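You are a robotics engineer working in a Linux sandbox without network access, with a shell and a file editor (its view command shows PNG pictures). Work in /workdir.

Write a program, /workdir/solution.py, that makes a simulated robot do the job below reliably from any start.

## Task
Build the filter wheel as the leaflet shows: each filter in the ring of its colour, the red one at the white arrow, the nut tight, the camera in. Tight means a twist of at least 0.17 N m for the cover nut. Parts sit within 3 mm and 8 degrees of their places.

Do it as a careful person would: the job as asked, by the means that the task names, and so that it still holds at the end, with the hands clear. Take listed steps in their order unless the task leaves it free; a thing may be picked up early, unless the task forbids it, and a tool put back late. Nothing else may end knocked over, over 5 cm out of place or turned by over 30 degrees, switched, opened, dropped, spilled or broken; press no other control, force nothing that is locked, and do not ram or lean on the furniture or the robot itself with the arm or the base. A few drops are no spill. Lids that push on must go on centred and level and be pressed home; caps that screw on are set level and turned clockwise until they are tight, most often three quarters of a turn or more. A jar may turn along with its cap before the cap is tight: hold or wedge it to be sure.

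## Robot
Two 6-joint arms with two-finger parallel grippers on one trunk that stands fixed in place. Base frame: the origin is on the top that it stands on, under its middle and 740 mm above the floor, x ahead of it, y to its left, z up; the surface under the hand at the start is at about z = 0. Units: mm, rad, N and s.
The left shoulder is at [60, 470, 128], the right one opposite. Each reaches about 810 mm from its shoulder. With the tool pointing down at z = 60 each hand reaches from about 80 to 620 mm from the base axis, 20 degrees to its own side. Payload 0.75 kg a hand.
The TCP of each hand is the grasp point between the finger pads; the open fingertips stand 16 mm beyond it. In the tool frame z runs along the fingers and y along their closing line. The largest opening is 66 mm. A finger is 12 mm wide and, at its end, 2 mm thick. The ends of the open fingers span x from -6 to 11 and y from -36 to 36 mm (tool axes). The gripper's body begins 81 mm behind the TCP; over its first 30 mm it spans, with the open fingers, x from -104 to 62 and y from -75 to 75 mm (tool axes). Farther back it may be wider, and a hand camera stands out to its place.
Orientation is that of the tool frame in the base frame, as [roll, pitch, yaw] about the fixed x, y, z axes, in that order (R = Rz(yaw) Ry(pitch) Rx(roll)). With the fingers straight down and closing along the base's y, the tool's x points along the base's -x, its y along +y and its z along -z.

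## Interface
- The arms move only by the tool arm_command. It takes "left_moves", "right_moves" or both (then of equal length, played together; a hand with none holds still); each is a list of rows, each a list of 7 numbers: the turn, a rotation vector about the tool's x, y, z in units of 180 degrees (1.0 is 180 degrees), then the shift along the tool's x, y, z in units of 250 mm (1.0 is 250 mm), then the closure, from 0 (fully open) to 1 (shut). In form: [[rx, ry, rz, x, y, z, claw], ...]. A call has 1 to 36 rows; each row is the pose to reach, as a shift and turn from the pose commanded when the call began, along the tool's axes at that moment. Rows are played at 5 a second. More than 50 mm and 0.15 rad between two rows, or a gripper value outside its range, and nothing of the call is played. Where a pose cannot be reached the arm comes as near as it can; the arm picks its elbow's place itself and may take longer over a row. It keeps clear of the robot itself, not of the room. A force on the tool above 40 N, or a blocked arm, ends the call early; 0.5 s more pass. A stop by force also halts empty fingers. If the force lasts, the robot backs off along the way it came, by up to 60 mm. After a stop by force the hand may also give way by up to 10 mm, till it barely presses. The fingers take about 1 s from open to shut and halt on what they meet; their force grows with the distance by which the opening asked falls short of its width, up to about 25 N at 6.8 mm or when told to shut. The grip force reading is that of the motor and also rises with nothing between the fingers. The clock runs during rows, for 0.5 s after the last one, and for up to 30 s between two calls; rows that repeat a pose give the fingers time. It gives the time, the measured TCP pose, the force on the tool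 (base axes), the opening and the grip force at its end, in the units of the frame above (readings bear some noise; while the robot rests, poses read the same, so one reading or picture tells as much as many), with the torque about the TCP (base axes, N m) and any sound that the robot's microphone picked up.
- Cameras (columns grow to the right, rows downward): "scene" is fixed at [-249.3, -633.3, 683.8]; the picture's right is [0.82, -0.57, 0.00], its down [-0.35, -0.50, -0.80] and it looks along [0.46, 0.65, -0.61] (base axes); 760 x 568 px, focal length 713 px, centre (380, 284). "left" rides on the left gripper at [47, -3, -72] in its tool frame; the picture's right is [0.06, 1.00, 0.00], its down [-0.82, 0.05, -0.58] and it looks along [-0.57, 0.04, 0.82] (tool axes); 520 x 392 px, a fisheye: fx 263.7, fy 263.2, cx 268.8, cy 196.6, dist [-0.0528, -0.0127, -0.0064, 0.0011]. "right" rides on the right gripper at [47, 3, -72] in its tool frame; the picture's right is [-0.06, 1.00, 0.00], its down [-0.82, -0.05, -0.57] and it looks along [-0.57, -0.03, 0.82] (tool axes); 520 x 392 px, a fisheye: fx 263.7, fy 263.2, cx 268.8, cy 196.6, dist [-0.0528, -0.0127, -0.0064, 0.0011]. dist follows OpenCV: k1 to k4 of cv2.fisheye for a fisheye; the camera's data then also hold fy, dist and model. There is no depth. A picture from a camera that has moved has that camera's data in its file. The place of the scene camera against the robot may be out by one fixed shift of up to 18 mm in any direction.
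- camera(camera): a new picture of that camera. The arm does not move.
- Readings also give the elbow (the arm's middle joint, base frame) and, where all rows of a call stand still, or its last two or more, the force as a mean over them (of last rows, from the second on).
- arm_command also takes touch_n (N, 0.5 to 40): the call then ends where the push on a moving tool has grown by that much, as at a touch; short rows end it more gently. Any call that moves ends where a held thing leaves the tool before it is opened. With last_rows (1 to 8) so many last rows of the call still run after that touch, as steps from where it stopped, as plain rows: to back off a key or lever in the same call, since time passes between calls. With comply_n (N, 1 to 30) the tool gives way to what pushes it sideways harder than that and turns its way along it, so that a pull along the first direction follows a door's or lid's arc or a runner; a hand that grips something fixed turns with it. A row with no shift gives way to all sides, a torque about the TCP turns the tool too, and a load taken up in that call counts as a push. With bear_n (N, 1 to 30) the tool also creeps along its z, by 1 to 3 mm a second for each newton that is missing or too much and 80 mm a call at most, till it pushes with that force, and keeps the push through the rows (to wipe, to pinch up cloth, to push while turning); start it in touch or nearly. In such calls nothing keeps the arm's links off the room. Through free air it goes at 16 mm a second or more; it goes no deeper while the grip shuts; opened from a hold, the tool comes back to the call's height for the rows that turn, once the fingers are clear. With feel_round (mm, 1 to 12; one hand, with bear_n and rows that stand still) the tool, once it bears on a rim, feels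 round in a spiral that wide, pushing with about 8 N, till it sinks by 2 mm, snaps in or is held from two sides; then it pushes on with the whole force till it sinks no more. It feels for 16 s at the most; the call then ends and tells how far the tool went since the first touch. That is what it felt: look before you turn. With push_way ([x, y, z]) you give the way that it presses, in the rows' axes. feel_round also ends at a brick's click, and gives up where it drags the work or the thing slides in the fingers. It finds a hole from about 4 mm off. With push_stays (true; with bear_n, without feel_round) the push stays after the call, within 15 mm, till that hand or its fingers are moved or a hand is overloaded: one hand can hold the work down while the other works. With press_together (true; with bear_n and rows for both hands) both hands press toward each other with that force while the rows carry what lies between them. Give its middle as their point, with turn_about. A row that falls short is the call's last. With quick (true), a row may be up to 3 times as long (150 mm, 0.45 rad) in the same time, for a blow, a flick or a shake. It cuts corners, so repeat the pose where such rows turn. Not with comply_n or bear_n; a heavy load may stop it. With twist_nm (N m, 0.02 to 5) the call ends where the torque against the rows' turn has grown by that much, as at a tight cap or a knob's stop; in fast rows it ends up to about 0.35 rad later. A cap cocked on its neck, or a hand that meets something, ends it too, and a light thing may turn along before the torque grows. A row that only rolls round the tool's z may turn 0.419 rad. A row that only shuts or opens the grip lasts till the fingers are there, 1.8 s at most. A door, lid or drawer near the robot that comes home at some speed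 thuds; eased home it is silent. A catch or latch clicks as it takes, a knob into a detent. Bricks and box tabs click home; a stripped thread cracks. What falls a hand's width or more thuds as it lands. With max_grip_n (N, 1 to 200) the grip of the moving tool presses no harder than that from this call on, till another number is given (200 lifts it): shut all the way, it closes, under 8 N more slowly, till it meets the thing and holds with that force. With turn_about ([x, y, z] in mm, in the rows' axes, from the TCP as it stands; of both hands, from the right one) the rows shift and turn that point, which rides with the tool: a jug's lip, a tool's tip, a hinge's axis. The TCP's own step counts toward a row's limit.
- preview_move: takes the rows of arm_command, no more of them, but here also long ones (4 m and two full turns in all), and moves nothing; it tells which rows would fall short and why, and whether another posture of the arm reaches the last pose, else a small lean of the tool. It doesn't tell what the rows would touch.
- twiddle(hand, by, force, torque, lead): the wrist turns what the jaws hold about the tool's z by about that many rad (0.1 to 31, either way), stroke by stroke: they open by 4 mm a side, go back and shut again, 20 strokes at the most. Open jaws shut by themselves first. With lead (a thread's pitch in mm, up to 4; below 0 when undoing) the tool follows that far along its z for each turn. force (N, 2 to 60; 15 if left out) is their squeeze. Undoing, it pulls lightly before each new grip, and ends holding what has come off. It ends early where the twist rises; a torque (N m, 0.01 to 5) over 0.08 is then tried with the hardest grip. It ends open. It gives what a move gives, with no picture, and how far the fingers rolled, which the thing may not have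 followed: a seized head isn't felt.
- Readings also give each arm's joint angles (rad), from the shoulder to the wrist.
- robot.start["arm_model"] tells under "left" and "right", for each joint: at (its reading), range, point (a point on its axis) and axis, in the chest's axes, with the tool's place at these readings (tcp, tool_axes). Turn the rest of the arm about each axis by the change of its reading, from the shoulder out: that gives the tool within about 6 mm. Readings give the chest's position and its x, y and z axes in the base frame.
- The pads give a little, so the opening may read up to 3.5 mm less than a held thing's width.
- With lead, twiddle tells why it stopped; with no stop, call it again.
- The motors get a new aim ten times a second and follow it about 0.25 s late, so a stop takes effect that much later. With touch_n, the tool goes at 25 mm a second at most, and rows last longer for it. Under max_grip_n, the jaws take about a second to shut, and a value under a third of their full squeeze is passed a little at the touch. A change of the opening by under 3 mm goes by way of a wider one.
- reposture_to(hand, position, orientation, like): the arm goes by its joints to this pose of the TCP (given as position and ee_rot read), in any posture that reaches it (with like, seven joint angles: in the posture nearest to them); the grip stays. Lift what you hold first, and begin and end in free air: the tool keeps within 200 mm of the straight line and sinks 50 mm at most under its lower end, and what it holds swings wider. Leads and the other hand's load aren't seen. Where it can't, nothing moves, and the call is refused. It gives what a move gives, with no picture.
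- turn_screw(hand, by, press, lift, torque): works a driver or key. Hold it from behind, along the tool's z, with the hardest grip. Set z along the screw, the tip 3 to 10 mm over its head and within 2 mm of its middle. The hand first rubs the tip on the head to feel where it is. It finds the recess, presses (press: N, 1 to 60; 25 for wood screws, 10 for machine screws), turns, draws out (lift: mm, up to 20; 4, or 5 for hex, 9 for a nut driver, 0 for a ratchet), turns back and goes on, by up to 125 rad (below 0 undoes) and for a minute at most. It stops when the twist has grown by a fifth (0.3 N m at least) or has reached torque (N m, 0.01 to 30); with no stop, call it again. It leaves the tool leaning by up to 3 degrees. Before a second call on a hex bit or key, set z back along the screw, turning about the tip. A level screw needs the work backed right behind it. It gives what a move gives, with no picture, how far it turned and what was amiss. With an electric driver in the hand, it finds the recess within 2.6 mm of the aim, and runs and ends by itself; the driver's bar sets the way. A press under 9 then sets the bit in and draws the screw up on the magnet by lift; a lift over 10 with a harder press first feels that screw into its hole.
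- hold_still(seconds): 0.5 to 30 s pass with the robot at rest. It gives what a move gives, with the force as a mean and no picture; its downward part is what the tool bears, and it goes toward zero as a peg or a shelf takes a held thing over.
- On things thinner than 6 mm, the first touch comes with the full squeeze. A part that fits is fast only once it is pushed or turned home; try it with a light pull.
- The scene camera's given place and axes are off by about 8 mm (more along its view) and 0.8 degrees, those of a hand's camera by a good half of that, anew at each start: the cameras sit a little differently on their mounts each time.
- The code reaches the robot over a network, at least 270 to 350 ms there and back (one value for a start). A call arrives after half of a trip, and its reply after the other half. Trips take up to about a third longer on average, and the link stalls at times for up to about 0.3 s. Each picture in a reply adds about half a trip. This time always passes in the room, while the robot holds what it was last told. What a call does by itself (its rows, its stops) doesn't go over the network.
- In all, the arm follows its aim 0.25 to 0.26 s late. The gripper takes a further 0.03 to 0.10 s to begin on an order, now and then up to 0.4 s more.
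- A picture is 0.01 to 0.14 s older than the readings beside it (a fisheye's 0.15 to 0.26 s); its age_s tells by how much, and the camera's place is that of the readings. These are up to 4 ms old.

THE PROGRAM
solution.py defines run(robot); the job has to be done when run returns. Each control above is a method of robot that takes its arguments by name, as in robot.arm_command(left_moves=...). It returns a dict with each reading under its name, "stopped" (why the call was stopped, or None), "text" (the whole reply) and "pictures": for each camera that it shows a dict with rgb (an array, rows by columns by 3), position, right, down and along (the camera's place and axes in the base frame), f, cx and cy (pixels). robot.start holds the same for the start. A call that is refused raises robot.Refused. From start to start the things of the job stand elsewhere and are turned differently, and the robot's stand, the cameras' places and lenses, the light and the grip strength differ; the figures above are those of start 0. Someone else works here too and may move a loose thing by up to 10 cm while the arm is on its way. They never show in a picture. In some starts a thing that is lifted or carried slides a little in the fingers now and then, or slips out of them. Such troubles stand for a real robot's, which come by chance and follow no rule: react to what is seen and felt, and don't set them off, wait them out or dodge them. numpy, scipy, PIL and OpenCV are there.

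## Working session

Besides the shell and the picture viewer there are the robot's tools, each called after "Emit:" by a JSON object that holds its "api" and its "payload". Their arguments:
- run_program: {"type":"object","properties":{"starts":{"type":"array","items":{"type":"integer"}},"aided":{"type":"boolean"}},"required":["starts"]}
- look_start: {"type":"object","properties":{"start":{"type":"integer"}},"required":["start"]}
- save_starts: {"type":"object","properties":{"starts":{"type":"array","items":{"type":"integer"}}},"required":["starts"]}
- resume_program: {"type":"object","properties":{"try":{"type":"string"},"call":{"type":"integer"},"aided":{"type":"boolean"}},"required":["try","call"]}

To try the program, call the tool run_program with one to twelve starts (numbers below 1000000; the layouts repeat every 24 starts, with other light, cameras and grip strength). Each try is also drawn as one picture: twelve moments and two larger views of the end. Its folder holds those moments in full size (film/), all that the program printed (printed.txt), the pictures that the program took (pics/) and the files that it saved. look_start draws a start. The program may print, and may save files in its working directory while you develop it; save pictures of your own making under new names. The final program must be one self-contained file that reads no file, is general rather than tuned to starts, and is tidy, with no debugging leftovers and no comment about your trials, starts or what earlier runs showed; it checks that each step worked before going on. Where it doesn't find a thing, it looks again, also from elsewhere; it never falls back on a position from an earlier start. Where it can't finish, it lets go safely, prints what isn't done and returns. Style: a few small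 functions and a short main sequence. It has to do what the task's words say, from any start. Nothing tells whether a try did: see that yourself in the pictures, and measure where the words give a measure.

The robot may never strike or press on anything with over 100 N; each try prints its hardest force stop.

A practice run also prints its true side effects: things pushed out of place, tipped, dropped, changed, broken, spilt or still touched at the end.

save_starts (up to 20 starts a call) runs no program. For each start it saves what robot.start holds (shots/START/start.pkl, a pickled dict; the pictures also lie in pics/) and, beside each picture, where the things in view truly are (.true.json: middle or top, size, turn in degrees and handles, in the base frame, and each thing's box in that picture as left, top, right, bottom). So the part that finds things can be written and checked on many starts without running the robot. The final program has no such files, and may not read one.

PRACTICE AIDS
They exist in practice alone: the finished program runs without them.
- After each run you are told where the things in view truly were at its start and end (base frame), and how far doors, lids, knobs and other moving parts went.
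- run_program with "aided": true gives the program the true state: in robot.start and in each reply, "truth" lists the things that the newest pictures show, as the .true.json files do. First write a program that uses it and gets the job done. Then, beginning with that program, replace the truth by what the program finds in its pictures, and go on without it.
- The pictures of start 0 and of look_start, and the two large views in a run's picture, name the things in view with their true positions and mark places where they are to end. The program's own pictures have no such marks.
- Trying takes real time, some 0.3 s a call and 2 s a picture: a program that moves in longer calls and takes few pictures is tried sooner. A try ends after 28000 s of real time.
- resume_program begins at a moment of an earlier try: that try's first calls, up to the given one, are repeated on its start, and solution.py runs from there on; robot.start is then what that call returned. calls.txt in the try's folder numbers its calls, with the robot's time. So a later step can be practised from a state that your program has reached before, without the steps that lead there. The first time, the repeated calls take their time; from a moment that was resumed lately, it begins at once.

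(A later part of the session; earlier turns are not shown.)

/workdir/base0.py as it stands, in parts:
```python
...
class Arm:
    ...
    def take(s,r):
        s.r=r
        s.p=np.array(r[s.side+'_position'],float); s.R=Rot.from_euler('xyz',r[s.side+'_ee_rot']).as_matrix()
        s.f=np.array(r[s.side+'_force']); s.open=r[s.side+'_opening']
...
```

```bash
cd /workdir; grep cmd runs/005_start15/printed.txt | head -16; ls runs/005_start15/pics/*.png | xargs -n1 basename | tr '\n' ' '; python3 - <<'E'
import cv2,numpy as np,glob,pickle
fs=sorted(glob.glob('runs/005_start15/pics/*.png'))[3:]
for name,sl in [('a',slice(0,8)),('b',slice(8,14)),('c',slice(14,20)),('d',slice(20,26))]:
    ims=[cv2.resize(cv2.imread(f)[::-1,::-1],None,fx=1.25,fy=1.25,interpolation=cv2.INTER_CUBIC) for f in fs[sl]]
    while len(ims)%3: ims.append(ims[0]*0)
    cv2.imwrite(f'v/{name}.png',np.vstack([np.hstack(ims[i:i+3]) for i in range(0,len(ims),3)]))
L=pickle.load(open('runs/005_start15/log.pkl','rb'))
for r in L[:14]:
    t=[l for l in r['read']['text'].split('\n') if not l.startswith(('left_','right_','chest','clock'))]; print(t)
E
```

```text
right cmd [ 250. -420.  260.] err [0.7 1.2 2.3] [ 0.78 -0.06  0.02] F [1.8 1.5 2.1] open 66.0 None [] clk 2.5 1.1
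left cmd [285. 128. 150.] err [ 0.3 -1.7  5.3] [-0.47 -0.8   0.11] F [-0.9 -0.3  1.4] open 66.0 None [] clk 4.6 0.9
left cmd [285. 128.  70.] err [-0.2 -1.2  3.6] [-0.47 -0.8   0.11] F [ 0.2 -0.9  1.2] open 66.0 None [] clk 7.0 0.7
left cmd [265. 128.  60.] err [ 2.2 -0.1 -4.1] [0.32 0.23 0.21] F [ 2.6 -2.9 -0.9] open 66.0 None [] clk 9.7 0.8
left cmd [257.1 156.7  55. ] err [-0.5 -2.3 -1.8] [ 0.35  0.21 -0.15] F [ 1.6 -3.8 -0.5] open 66.0 None [] clk 13.0 1.0
left cmd [285. 168.  55.] err [-2.8  0.4  0.1] [-0.    0.02 -0.03] F [-2.5  2.1  0.5] open 66.0 None [] clk 16.2 1.0
left cmd [253. 238.  70.] err [ 0.9 -2.1 -0.8] [ 0.01 -0.02 -0.21] F [ 2.  -2.5 -0.3] open 66.0 None [] clk 19.2 1.2
left cmd [253. 238.  45.] err [ 1.9 -3.3  4.1] [-0.63 -0.51 -0.09] F [0.6 0.8 1.4] open 66.0 None [] clk 21.4 0.7
left cmd [242.2 254.8  40. ] err [-0.2 -3.3  1.1] [ 0.06  0.01 -0.3 ] F [ 0.6 -3.  -0.3] open 66.0 None [] clk 24.1 1.1
left cmd [260. 200. 140.] err [-2.   1.3  1.9] [-0.21 -0.23 -0.61] F [-2.8  3.3 -1. ] open 66.0 None [] clk 27.5 1.0
left cmd [265. -40. 160.] err [ 0.5 10.2 -0.6] [-0.08 -1.49  0.23] F [-1.   3.  -0.6] open 66.0 None [] clk 30.0 0.9
left cmd [265. -40. 100.] err [  0.1   9.8 -11.9] [ 0.86 -0.86  0.18] F [ 5.  -8.4  0.4] open 66.0 None [] clk 32.4 0.9
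left cmd [245. -40.  95.] err [  0.7  12.8 -12.6] [ 1.01 -0.63 -0.43] F [ 2.5 -8.  -0.1] open 66.0 None [] clk 35.0 0.8
left cmd [244.1 -18.5  95. ] err [ -2.6  11.5 -11.3] [ 1.06 -0.93 -0.04] F [ 2.3 -7.5  0.2] open 66.0 None [] clk 38.4 0.9
left cmd [265. -10.  95.] err [ -2.2  14.  -10.8] [ 1.2  -0.61 -0.15] F [ 1.1 -2.7 -2.3] open 66.0 None [] clk 41.5 0.9
left cmd [265.  20.  70.] err [-0.8 10.7 -7.2] [ 0.86 -0.64 -0.21] F [ 2.3 -4.4 -0.8] open 66.0 None [] clk 44.4 0.7
000_left.png 000_right.png 000_scene.png 003_left.png 006_left.png 008_left.png 011_left.png 013_left.png 016_left.png 018_left.png 020_left.png 025_left.png 027_left.png 029_left.png 032_left.png 035_left.png 037_left.png 042_right.png 045_right.png 047_right.png 050_right.png 052_right.png 055_right.png 057_right.png 060_right.png 062_right.png 065_right.png 067_right.png 070_right.png 072_scene.png ["left joints allow a turn about the tool's z of: [3.84, -2.094]"]
["left joints allow a turn about the tool's z of: [3.84, -2.269]"]
["left joints allow a turn about the tool's z of: [4.014, -1.92]"]
["left joints allow a turn about the tool's z of: [3.142, -2.793]"]
["left joints allow a turn about the tool's z of: [2.269, -3.665]"]
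["left joints allow a turn about the tool's z of: [2.793, -3.142]"]
["left joints allow a turn about the tool's z of: [2.793, -3.142]"]
["left joints allow a turn about the tool's z of: [2.618, -3.491]"]
['left hand out of reach, approached as far as the arm can: row 7 (row 7: the arm is stretched; short by 14.0 mm and 0.017 rad)', "left joints allow a turn about the tool's z of: [4.189, -1.745]"]
["left joints allow a turn about the tool's z of: [4.014, -1.92]"]
["left joints allow a turn about the tool's z of: [4.189, -1.745]"]
["left joints allow a turn about the tool's z of: [3.316, -2.618]"]
["left joints allow a turn about the tool's z of: [2.618, -3.316]"]
["left joints allow a turn about the tool's z of: [2.269, -3.84]"]
```

View /workdir/v/a.png

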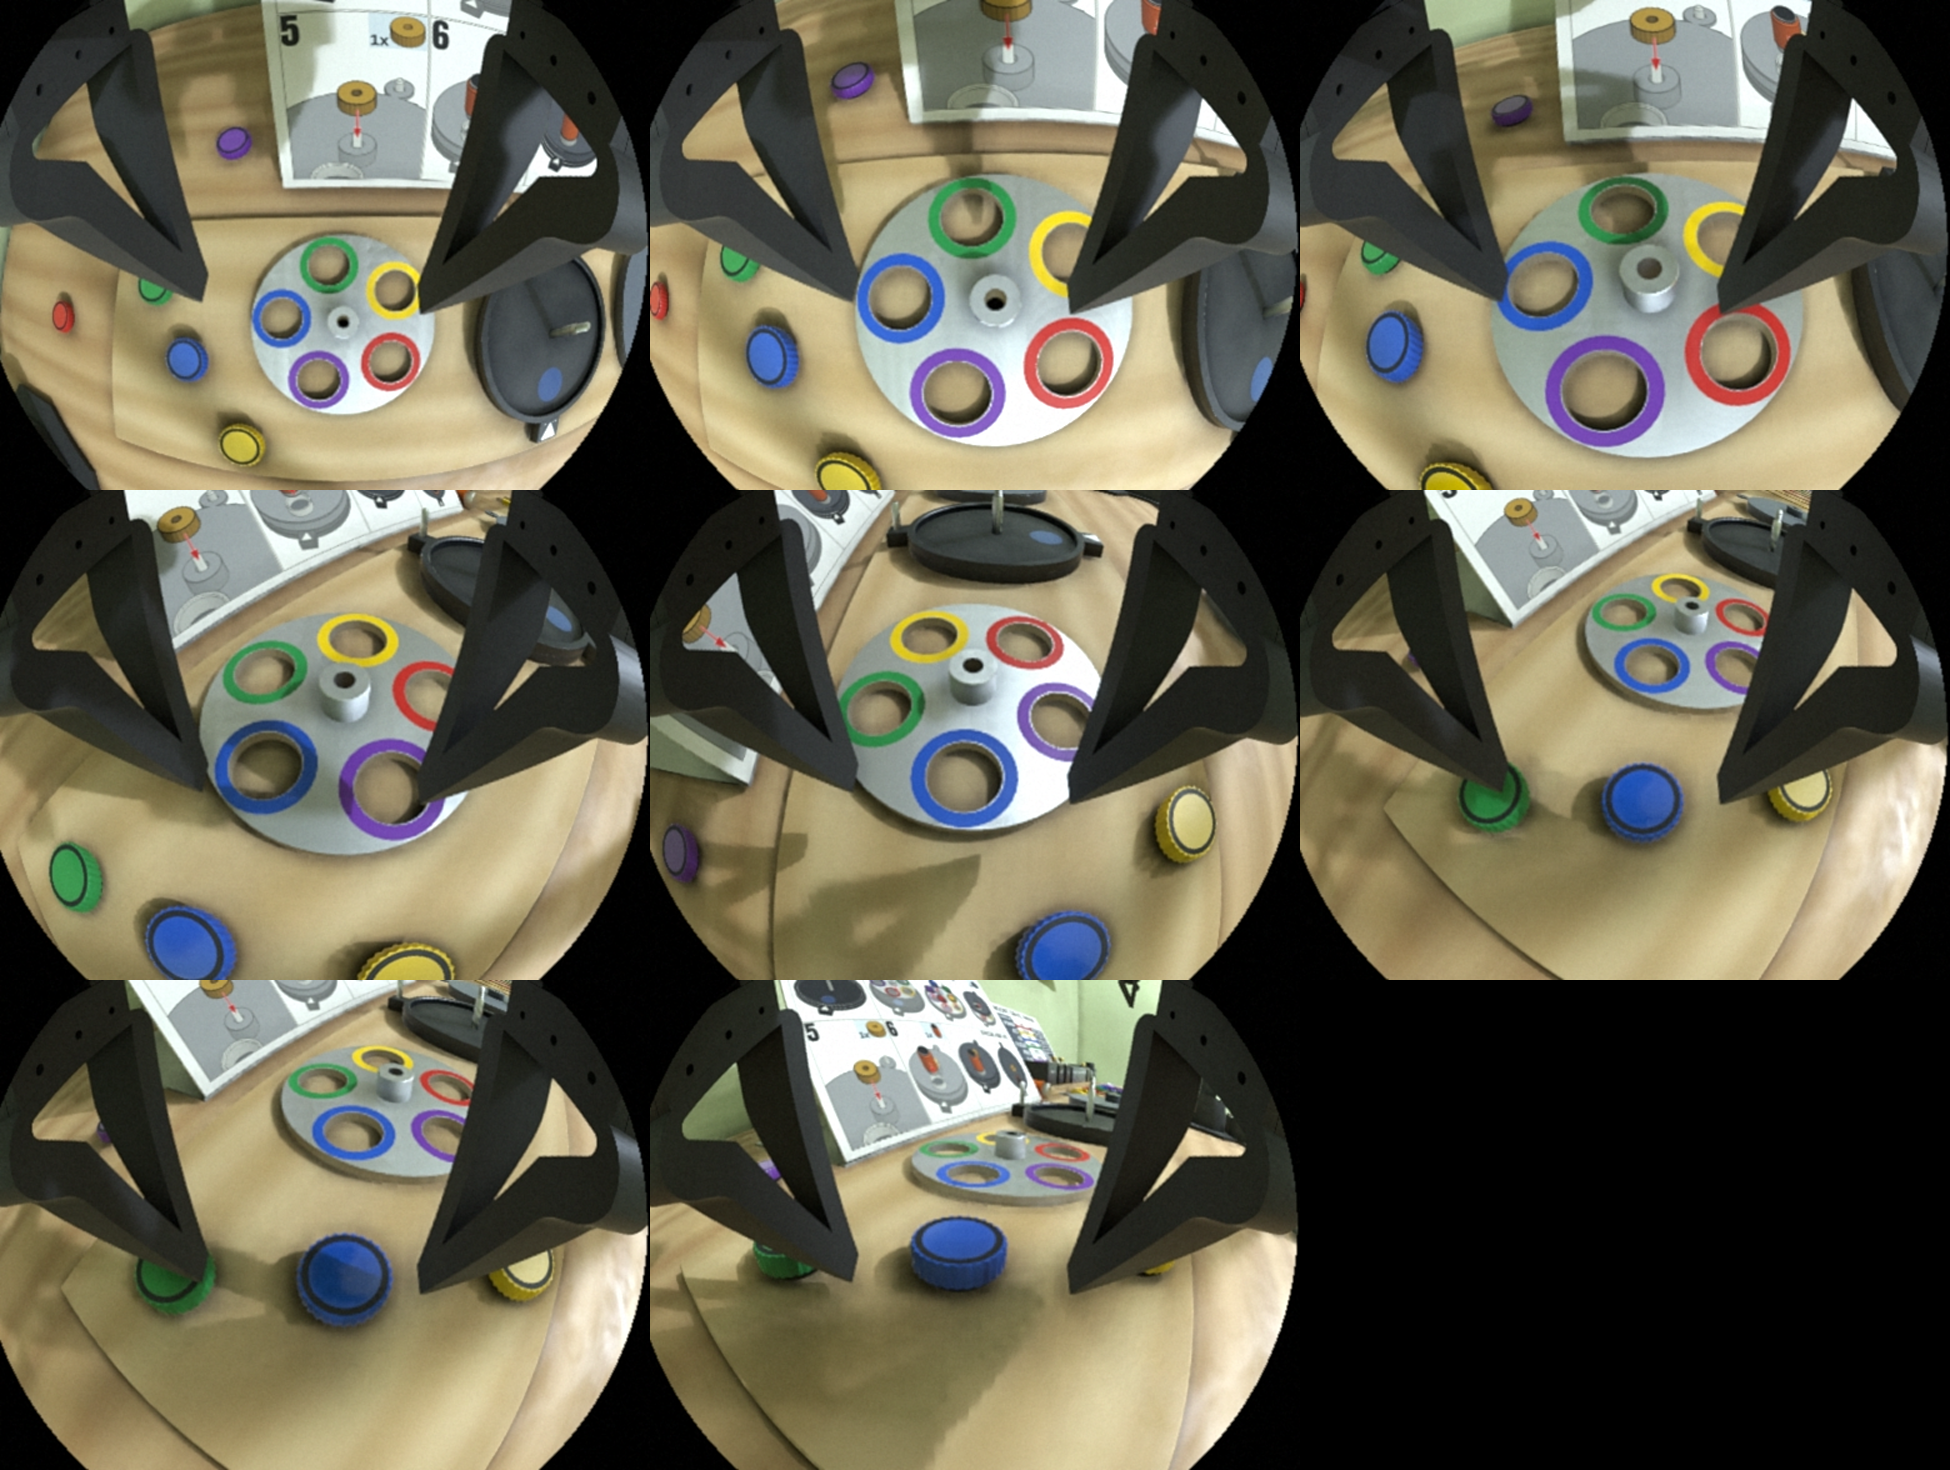

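View /workdir/v/b.png

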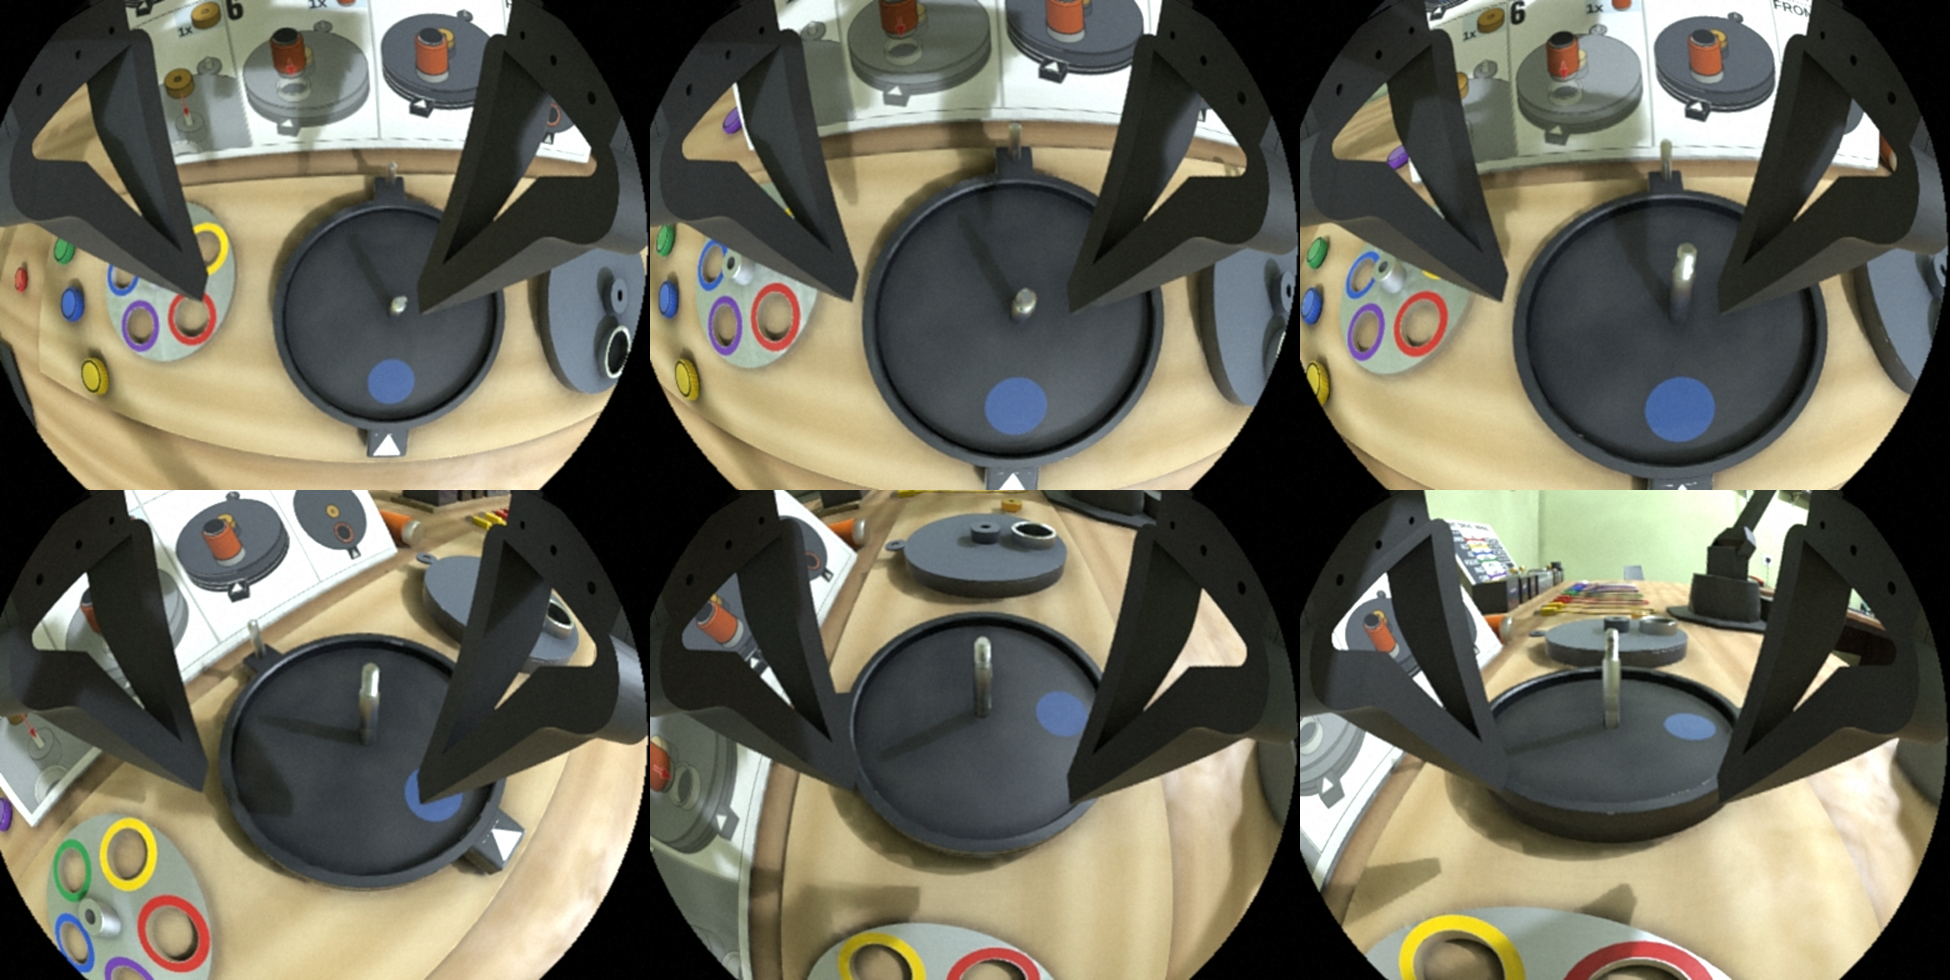

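View /workdir/v/c.png

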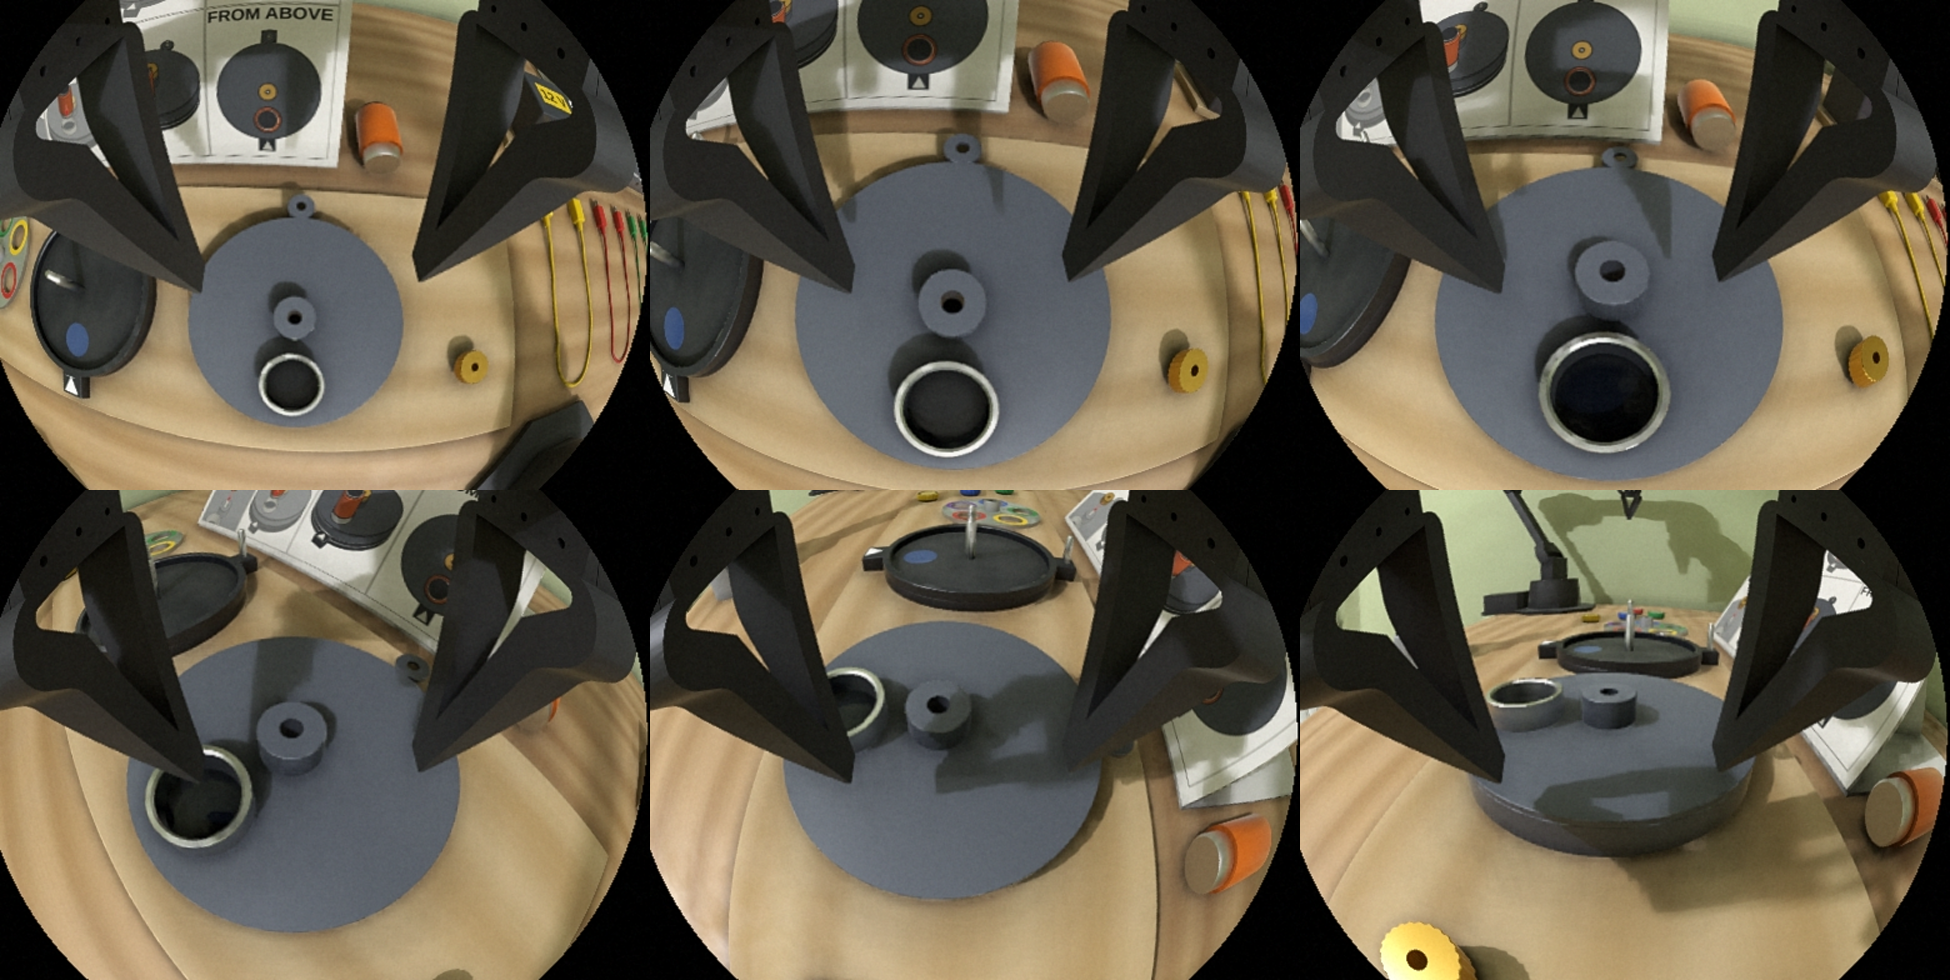

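View /workdir/v/d.png

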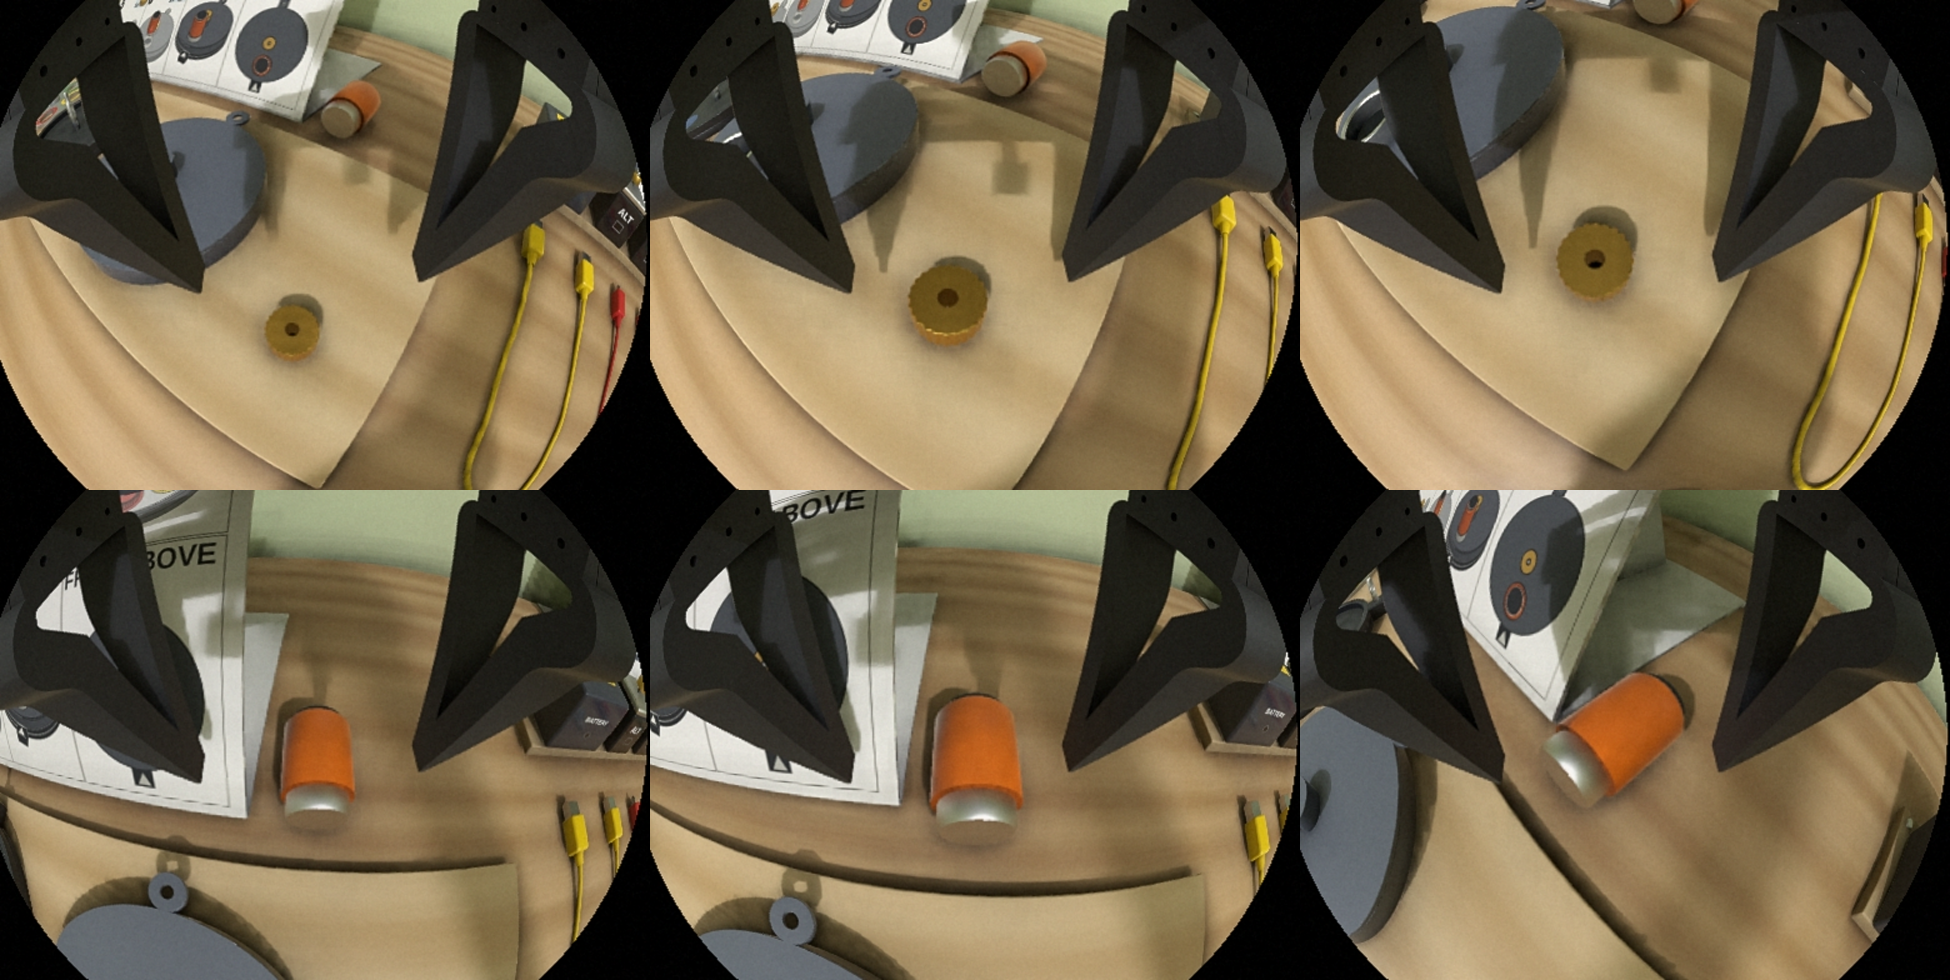

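```bash
cd /workdir; cat > dv.py <<'E'
import numpy as np, cv2, pickle, json
from scipy.spatial.transform import Rotation as Rot
from scipy.optimize import least_squares
from scipy.ndimage import map_coordinates
np.set_printoptions(suppress=True,precision=2,linewidth=170)
def rz(a): return Rot.from_euler('z',a).as_matrix()
def rv(v): return Rot.from_rotvec(v).as_matrix()
def pose(p):
    M=np.array([p['right'],p['down'],p['along']]).T
    u,_,v=np.linalg.svd(M); return u@v, np.array(p['position'],float)
def proj(p,X,Rt=None):
    R,t=Rt or pose(p); c=(X-t)@R
    if 'dist' not in p: return c[...,:2]/c[...,2:]*p['f']+[p['cx'],p['cy']]
    r=np.hypot(c[...,0],c[...,1])+1e-9; th=np.arctan2(r,c[...,2]); k=p['dist']
    d=th*(1+k[0]*th**2+k[1]*th**4+k[2]*th**6+k[3]*th**8)
    return c[...,:2]*(d/r)[...,None]*[p['f'],p['fy']]+[p['cx'],p['cy']]
def ray(p,uv,Rt=None):
    R,t=Rt or pose(p)
    q=(np.array(uv,float)-[p['cx'],p['cy']])/[p['f'],p.get('fy',p['f'])]
    d=np.hypot(q[...,0],q[...,1])+1e-9; th=d.copy(); k=p['dist']
    for _ in range(20): th=d/(1+k[0]*th**2+k[1]*th**4+k[2]*th**6+k[3]*th**8)
    return np.concatenate([q*(np.sin(th)/d)[...,None],np.cos(th)[...,None]],-1)@R.T
def plane(p,uv,z,Rt=None):
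    R,t=Rt or pose(p); d=ray(p,uv,(R,t)); return t+d*((z-t[2])/d[...,2:])
def circ(c,r,n=60,a0=0,a1=2*np.pi):
    a=np.linspace(a0,a1,n,endpoint=False); return np.array(c)+r*np.stack([np.cos(a),np.sin(a),0*a],1), np.stack([np.cos(a),np.sin(a),0*a],1)
def ortho(p,c,half,res,Rt=None):
    g=np.arange(-half,half,res); X=np.stack(np.broadcast_arrays(c[0]-g[:,None],c[1]-g[None,:],c[2]+0*g[:,None]),-1)
    uv=proj(p,X,Rt).astype(np.float32)
    return cv2.remap(p['rgb'],uv[...,0],uv[...,1],cv2.INTER_CUBIC)
def edges(img,uv,nrm,w):
    s=np.arange(-w-1,w+1.01,0.5); P=uv[:,None]+s[None,:,None]*nrm[:,None]
    v=np.stack([map_coordinates(img[...,c],[P[...,1],P[...,0]],order=1) for c in range(3)],-1)
    g=np.linalg.norm(v[:,3:]-v[:,:-3],axis=-1); sc=(s[3:]+s[:-3])/2
    i=np.argmax((g*np.exp(-(sc/w)**2*0.7))[:,1:-1],1)+1; k=np.arange(len(uv))
    a,b,c=g[k,i-1],g[k,i],g[k,i+1]
    off=sc[i]+0.5*np.clip(0.5*(a-c)/(a-2*b+c-1e-6),-1,1)
    return uv+off[:,None]*nrm,b
def show(p,pts,fn=None,sc=3,box=None):
    im=cv2.resize(p['rgb'][...,::-1],None,fx=sc,fy=sc,interpolation=cv2.INTER_CUBIC)
    for u in np.reshape(pts,(-1,2)):
        cv2.circle(im,(int((u[0]+.5)*sc*16),int((u[1]+.5)*sc*16)),14,(255,0,255),-1,cv2.LINE_AA,4)
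    if box: im=im[box[1]*sc:box[3]*sc,box[0]*sc:box[2]*sc]
    im=im[::-1,::-1]
    if fn: cv2.imwrite(fn,im)
    return im
def grid(ims,cols,fn):
    h=max(i.shape[0] for i in ims); w=max(i.shape[1] for i in ims); rows=(len(ims)+cols-1)//cols
    M=np.zeros((rows*h,cols*w,3),np.uint8)
    for k,i in enumerate(ims):
        r,c=divmod(k,cols); M[r*h:r*h+i.shape[0],c*w:c*w+i.shape[1]]=i
    cv2.imwrite(fn,M)
E
cat > g1.py <<'E'
from dv import *
L=pickle.load(open('runs/005_start15/log.pkl','rb'))
P=[list(r['pictures'].values())[0] for r in L]
grid([ortho(P[i],[285,128,14],90,0.4)[...,::-1] for i in range(5)]+[ortho(P[i],[265,-40,25],110,0.49)[...,::-1] for i in (8,9,12)]+[ortho(P[i],[269,-218,28],110,0.49)[...,::-1] for i in (14,15,16,18)],4,'v/a.png')
E
python3 g1.py
```

```text
(no output)
```

View /workdir/v/a.png

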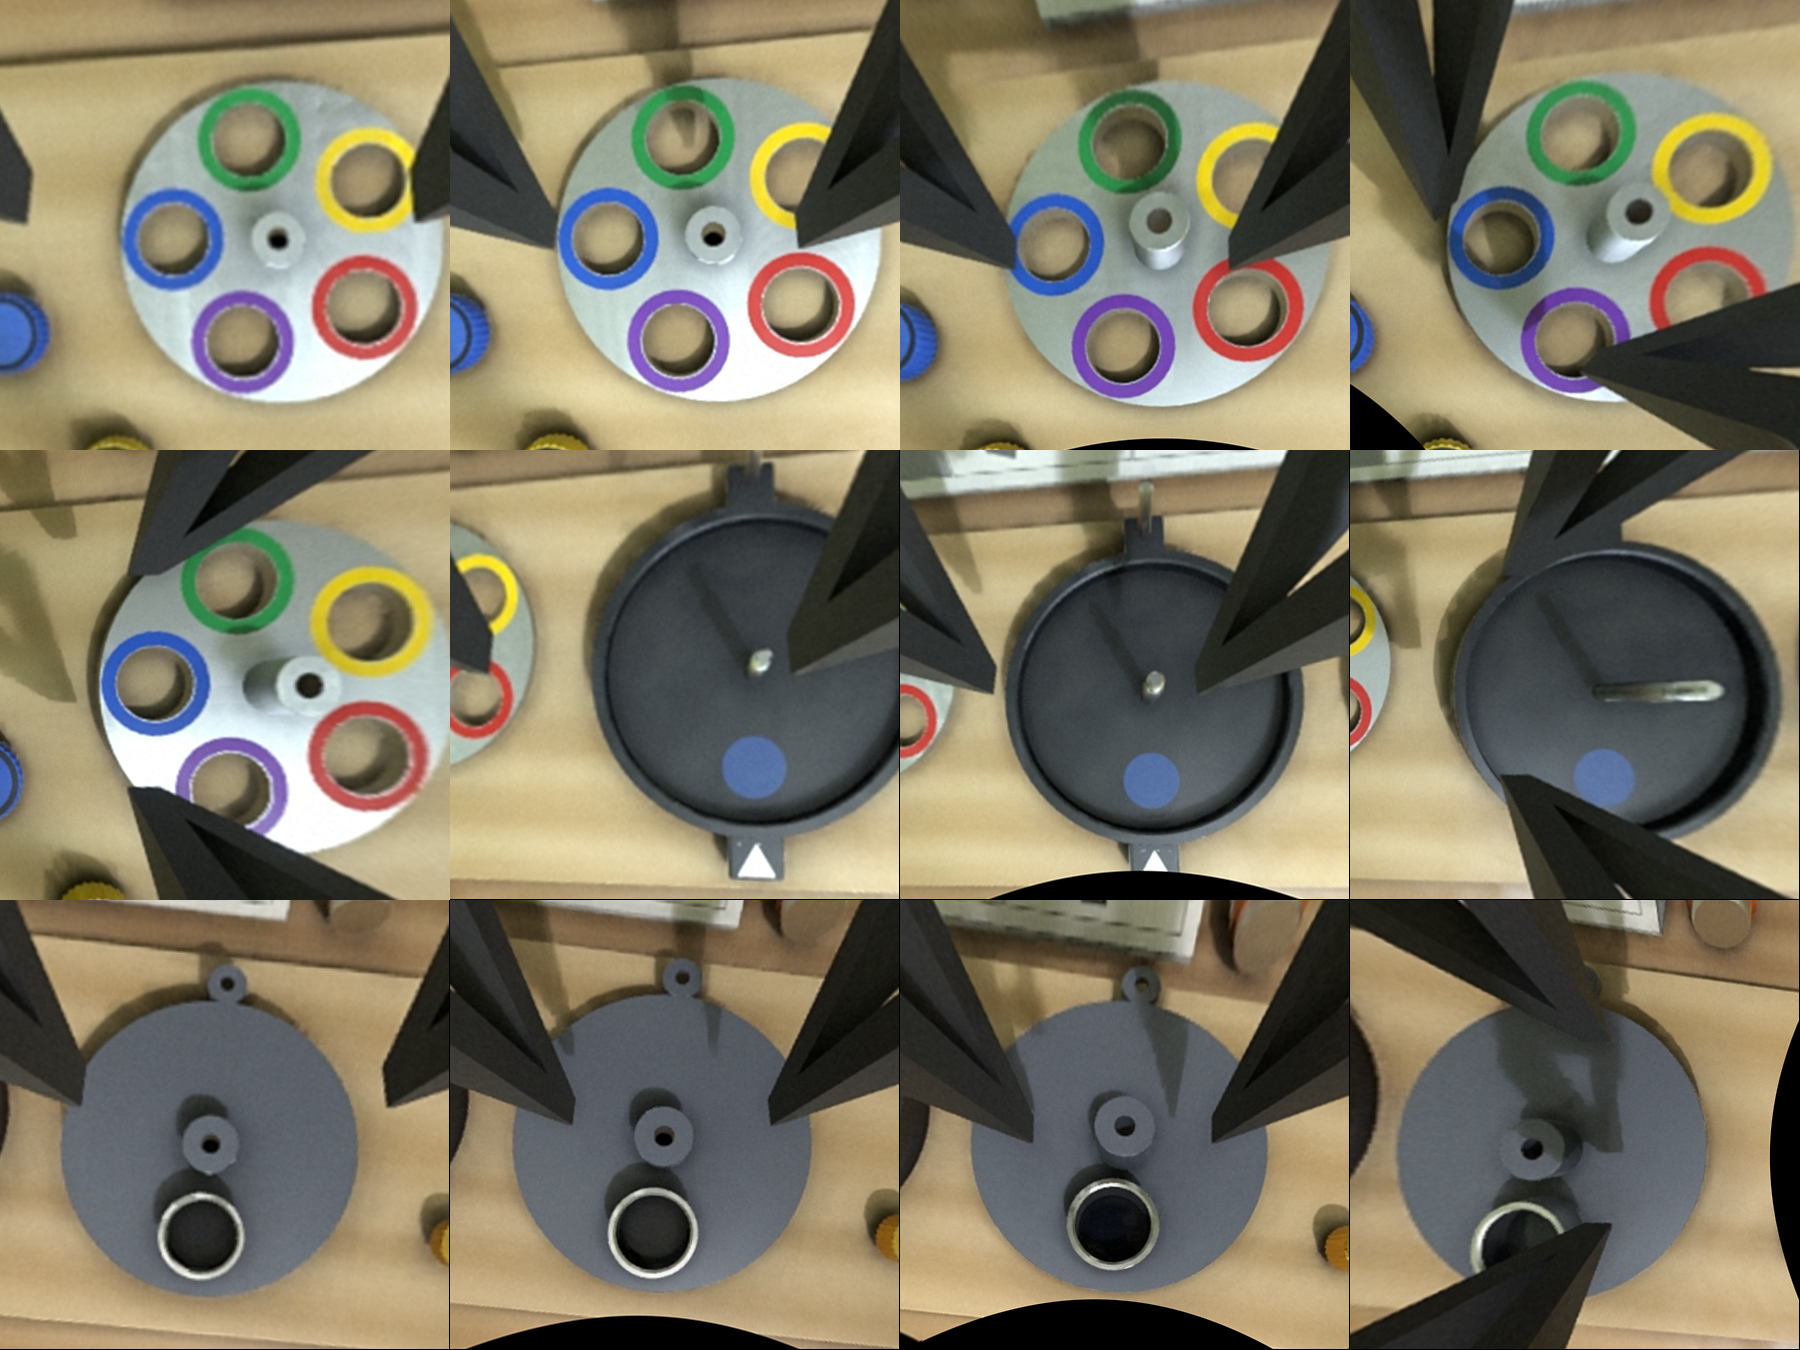

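```bash
cd /workdir; cat > g2.py <<'E'
from dv import *
L=pickle.load(open('runs/005_start15/log.pkl','rb'))
P=[list(r['pictures'].values())[0] for r in L]
def campose(p,x):
    R,t=pose(p); return rv(x[:3])@R,t+x[3:6]
def bundle(idx,model,g0,free,init,dark=0,ws=(8,6,4,3,2,2,2),fn='v/a.png'):
    g=dict(g0); X=[]
    for i,(a,b) in zip(idx,init):   # a: seen points (plane), b: model points
        uv=proj(P[i],np.array(a,float))
        X.append(least_squares(lambda x:np.r_[(proj(P[i],np.array(b,float),campose(P[i],x))-uv).ravel(),x[:3]/0.06,x[3:]/4],np.zeros(6)).x)
    X=np.array(X)
    for it,w in enumerate(ws):
        obs=[]
        for i,x in zip(idx,X):
            Rt=campose(P[i],x); M,N=model(g,Rt[1]); uv=proj(P[i],M,Rt); T=np.cross(N,[0,0,1.]) if N.shape[1]==3 else N[:,3:]
            t=proj(P[i],M+0.05*T,Rt)-uv; t/=np.linalg.norm(t,axis=1)[:,None]+1e-12; n=np.c_[t[:,1],-t[:,0]]
            e,s=edges(P[i]['rgb'].astype(float),uv,n,w)
            ok=(s>12)&(uv[:,0]>8)&(uv[:,0]<512)&(uv[:,1]>4)&(uv[:,1]<388)&(np.hypot(uv[:,0]-260,uv[:,1]-196)<255)
            obs.append((e,n,ok,Rt[1]))
        fr=free if it>=2 else []
        def res(v):
            gg=dict(g); gg.update(zip(fr,v[:len(fr)])); out=[]
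            for i,x,(e,n,ok,c) in zip(idx,v[len(fr):].reshape(-1,6),obs):
                M,_=model(gg,c); out.append((((proj(P[i],M,campose(P[i],x))-e)*n).sum(1))[ok])
            return np.concatenate(out)
        s=least_squares(res,np.r_[[g[k] for k in fr],X.ravel()],loss='cauchy',f_scale=max(0.3,w/6),x_scale='jac')
        g.update(zip(fr,s.x)); X=s.x[len(fr):].reshape(-1,6)
    print({k:round(float(v),2) for k,v in g.items()},'med',np.median(abs(s.fun)))
    ims=[]
    for i,x in zip(idx,X):
        r=L[i]['read']; side=list(L[i]['pictures'])[0]; tcp=np.array(r[side+'_position']); Rt=Rot.from_euler('xyz',r[side+'_ee_rot']).as_matrix(); c=pose(P[i])[1]
        d=c+x[3:]+rv(x[:3])@(tcp-c)-tcp
        print(i,'rot',np.degrees(x[:3]),'tool',np.degrees(Rt.T@x[:3]),'dcam',x[3:],'dtcp',d,'q',np.array(r[side+'_joint angles']))
        Rt=campose(P[i],x); ims.append(show(P[i],proj(P[i],model(g,Rt[1])[0],Rt),sc=2,box=(90,0,430,300)))
    grid(ims,3,fn)
    return g,X
def cat(cs): return np.vstack([c[0] for c in cs]),np.vstack([c[1] for c in cs])
def px(c,u,v,res,z): return [c[0]-(v-225)*res,c[1]-(u-225)*res,z]
if __name__=='__main__':
    C=np.array([285.,127.6,0]); a0=np.radians(230)
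    def disc(g,cam):
        cs=[circ(C+[0,0,g['z']],g['R'],80),circ(C+[0,0,30],g['hub'],20),circ(C+[0,0,30],g['bore'],12)]
        for k in range(5):
            c=C+rz(a0+k*2*np.pi/5)@[g['p'],0,g['z']]; cs+=[circ(c,g['ro'],40),circ(c,g['ri'],30)]
        return cat(cs)
    ring=lambda k:C+rz(a0+k*2*np.pi/5)@[41,0,14]
    seen=[[(365,307),(248,140),(172,238)],[(351,305),(232,137),(157,238)],[(348,308),(229,141),(155,245)],[(360,302),(230,133),(152,237)],[(368,305),(237,127),(156,233)]]
    init=[([px(C,u,v,.4,14) for u,v in s],[ring(0),ring(2),ring(3)]) for s in seen]
    bundle(range(5),disc,dict(R=63,z=14,hub=10,bore=4.3,p=41,ro=19.5,ri=14.2),['z','hub','bore','p','ro','ri'],init)
E
python3 g2.py
```

```text
{'R': 63.0, 'z': 15.09, 'hub': 9.75, 'bore': 4.15, 'p': 41.95, 'ro': 20.27, 'ri': 14.35} med 0.20236130894465298
0 rot [ 4.43  0.36 -2.23] tool [-4.88  0.37  0.89] dcam [ 8.64  4.2  -1.72] dtcp [ 8.32  9.53 -1.49] q [0.88 0.3  0.   1.43 0.23 1.58 0.87]
1 rot [ 4.41  0.42 -2.8 ] tool [-5.02  0.43  1.44] dcam [ 7.59  4.73 -1.48] dtcp [ 7.25  9.77 -1.27] q [0.88 0.38 0.   1.6  0.23 1.35 0.81]
2 rot [ 4.76 -0.22 -2.28] tool [-4.77 -0.25  2.26] dcam [ 8.95  5.81 -2.23] dtcp [ 9.46  9.83 -1.55] q [1.03 0.28 0.   1.8  0.   1.07 1.03]
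3 rot [ 4.62 -0.46 -2.38] tool [-3.56  3.    2.36] dcam [9.1  4.64 0.65] dtcp [ 8.47  9.07 -1.43] q [1.01 0.2  0.   1.92 0.   1.03 0.21]
4 rot [ 4.2 -0.3 -2.4] tool [-0.31  4.2   2.4 ] dcam [7.99 3.35 1.63] dtcp [ 6.5   8.62 -1.63] q [ 0.94  0.2   0.    1.92  0.    1.03 -0.64]
```

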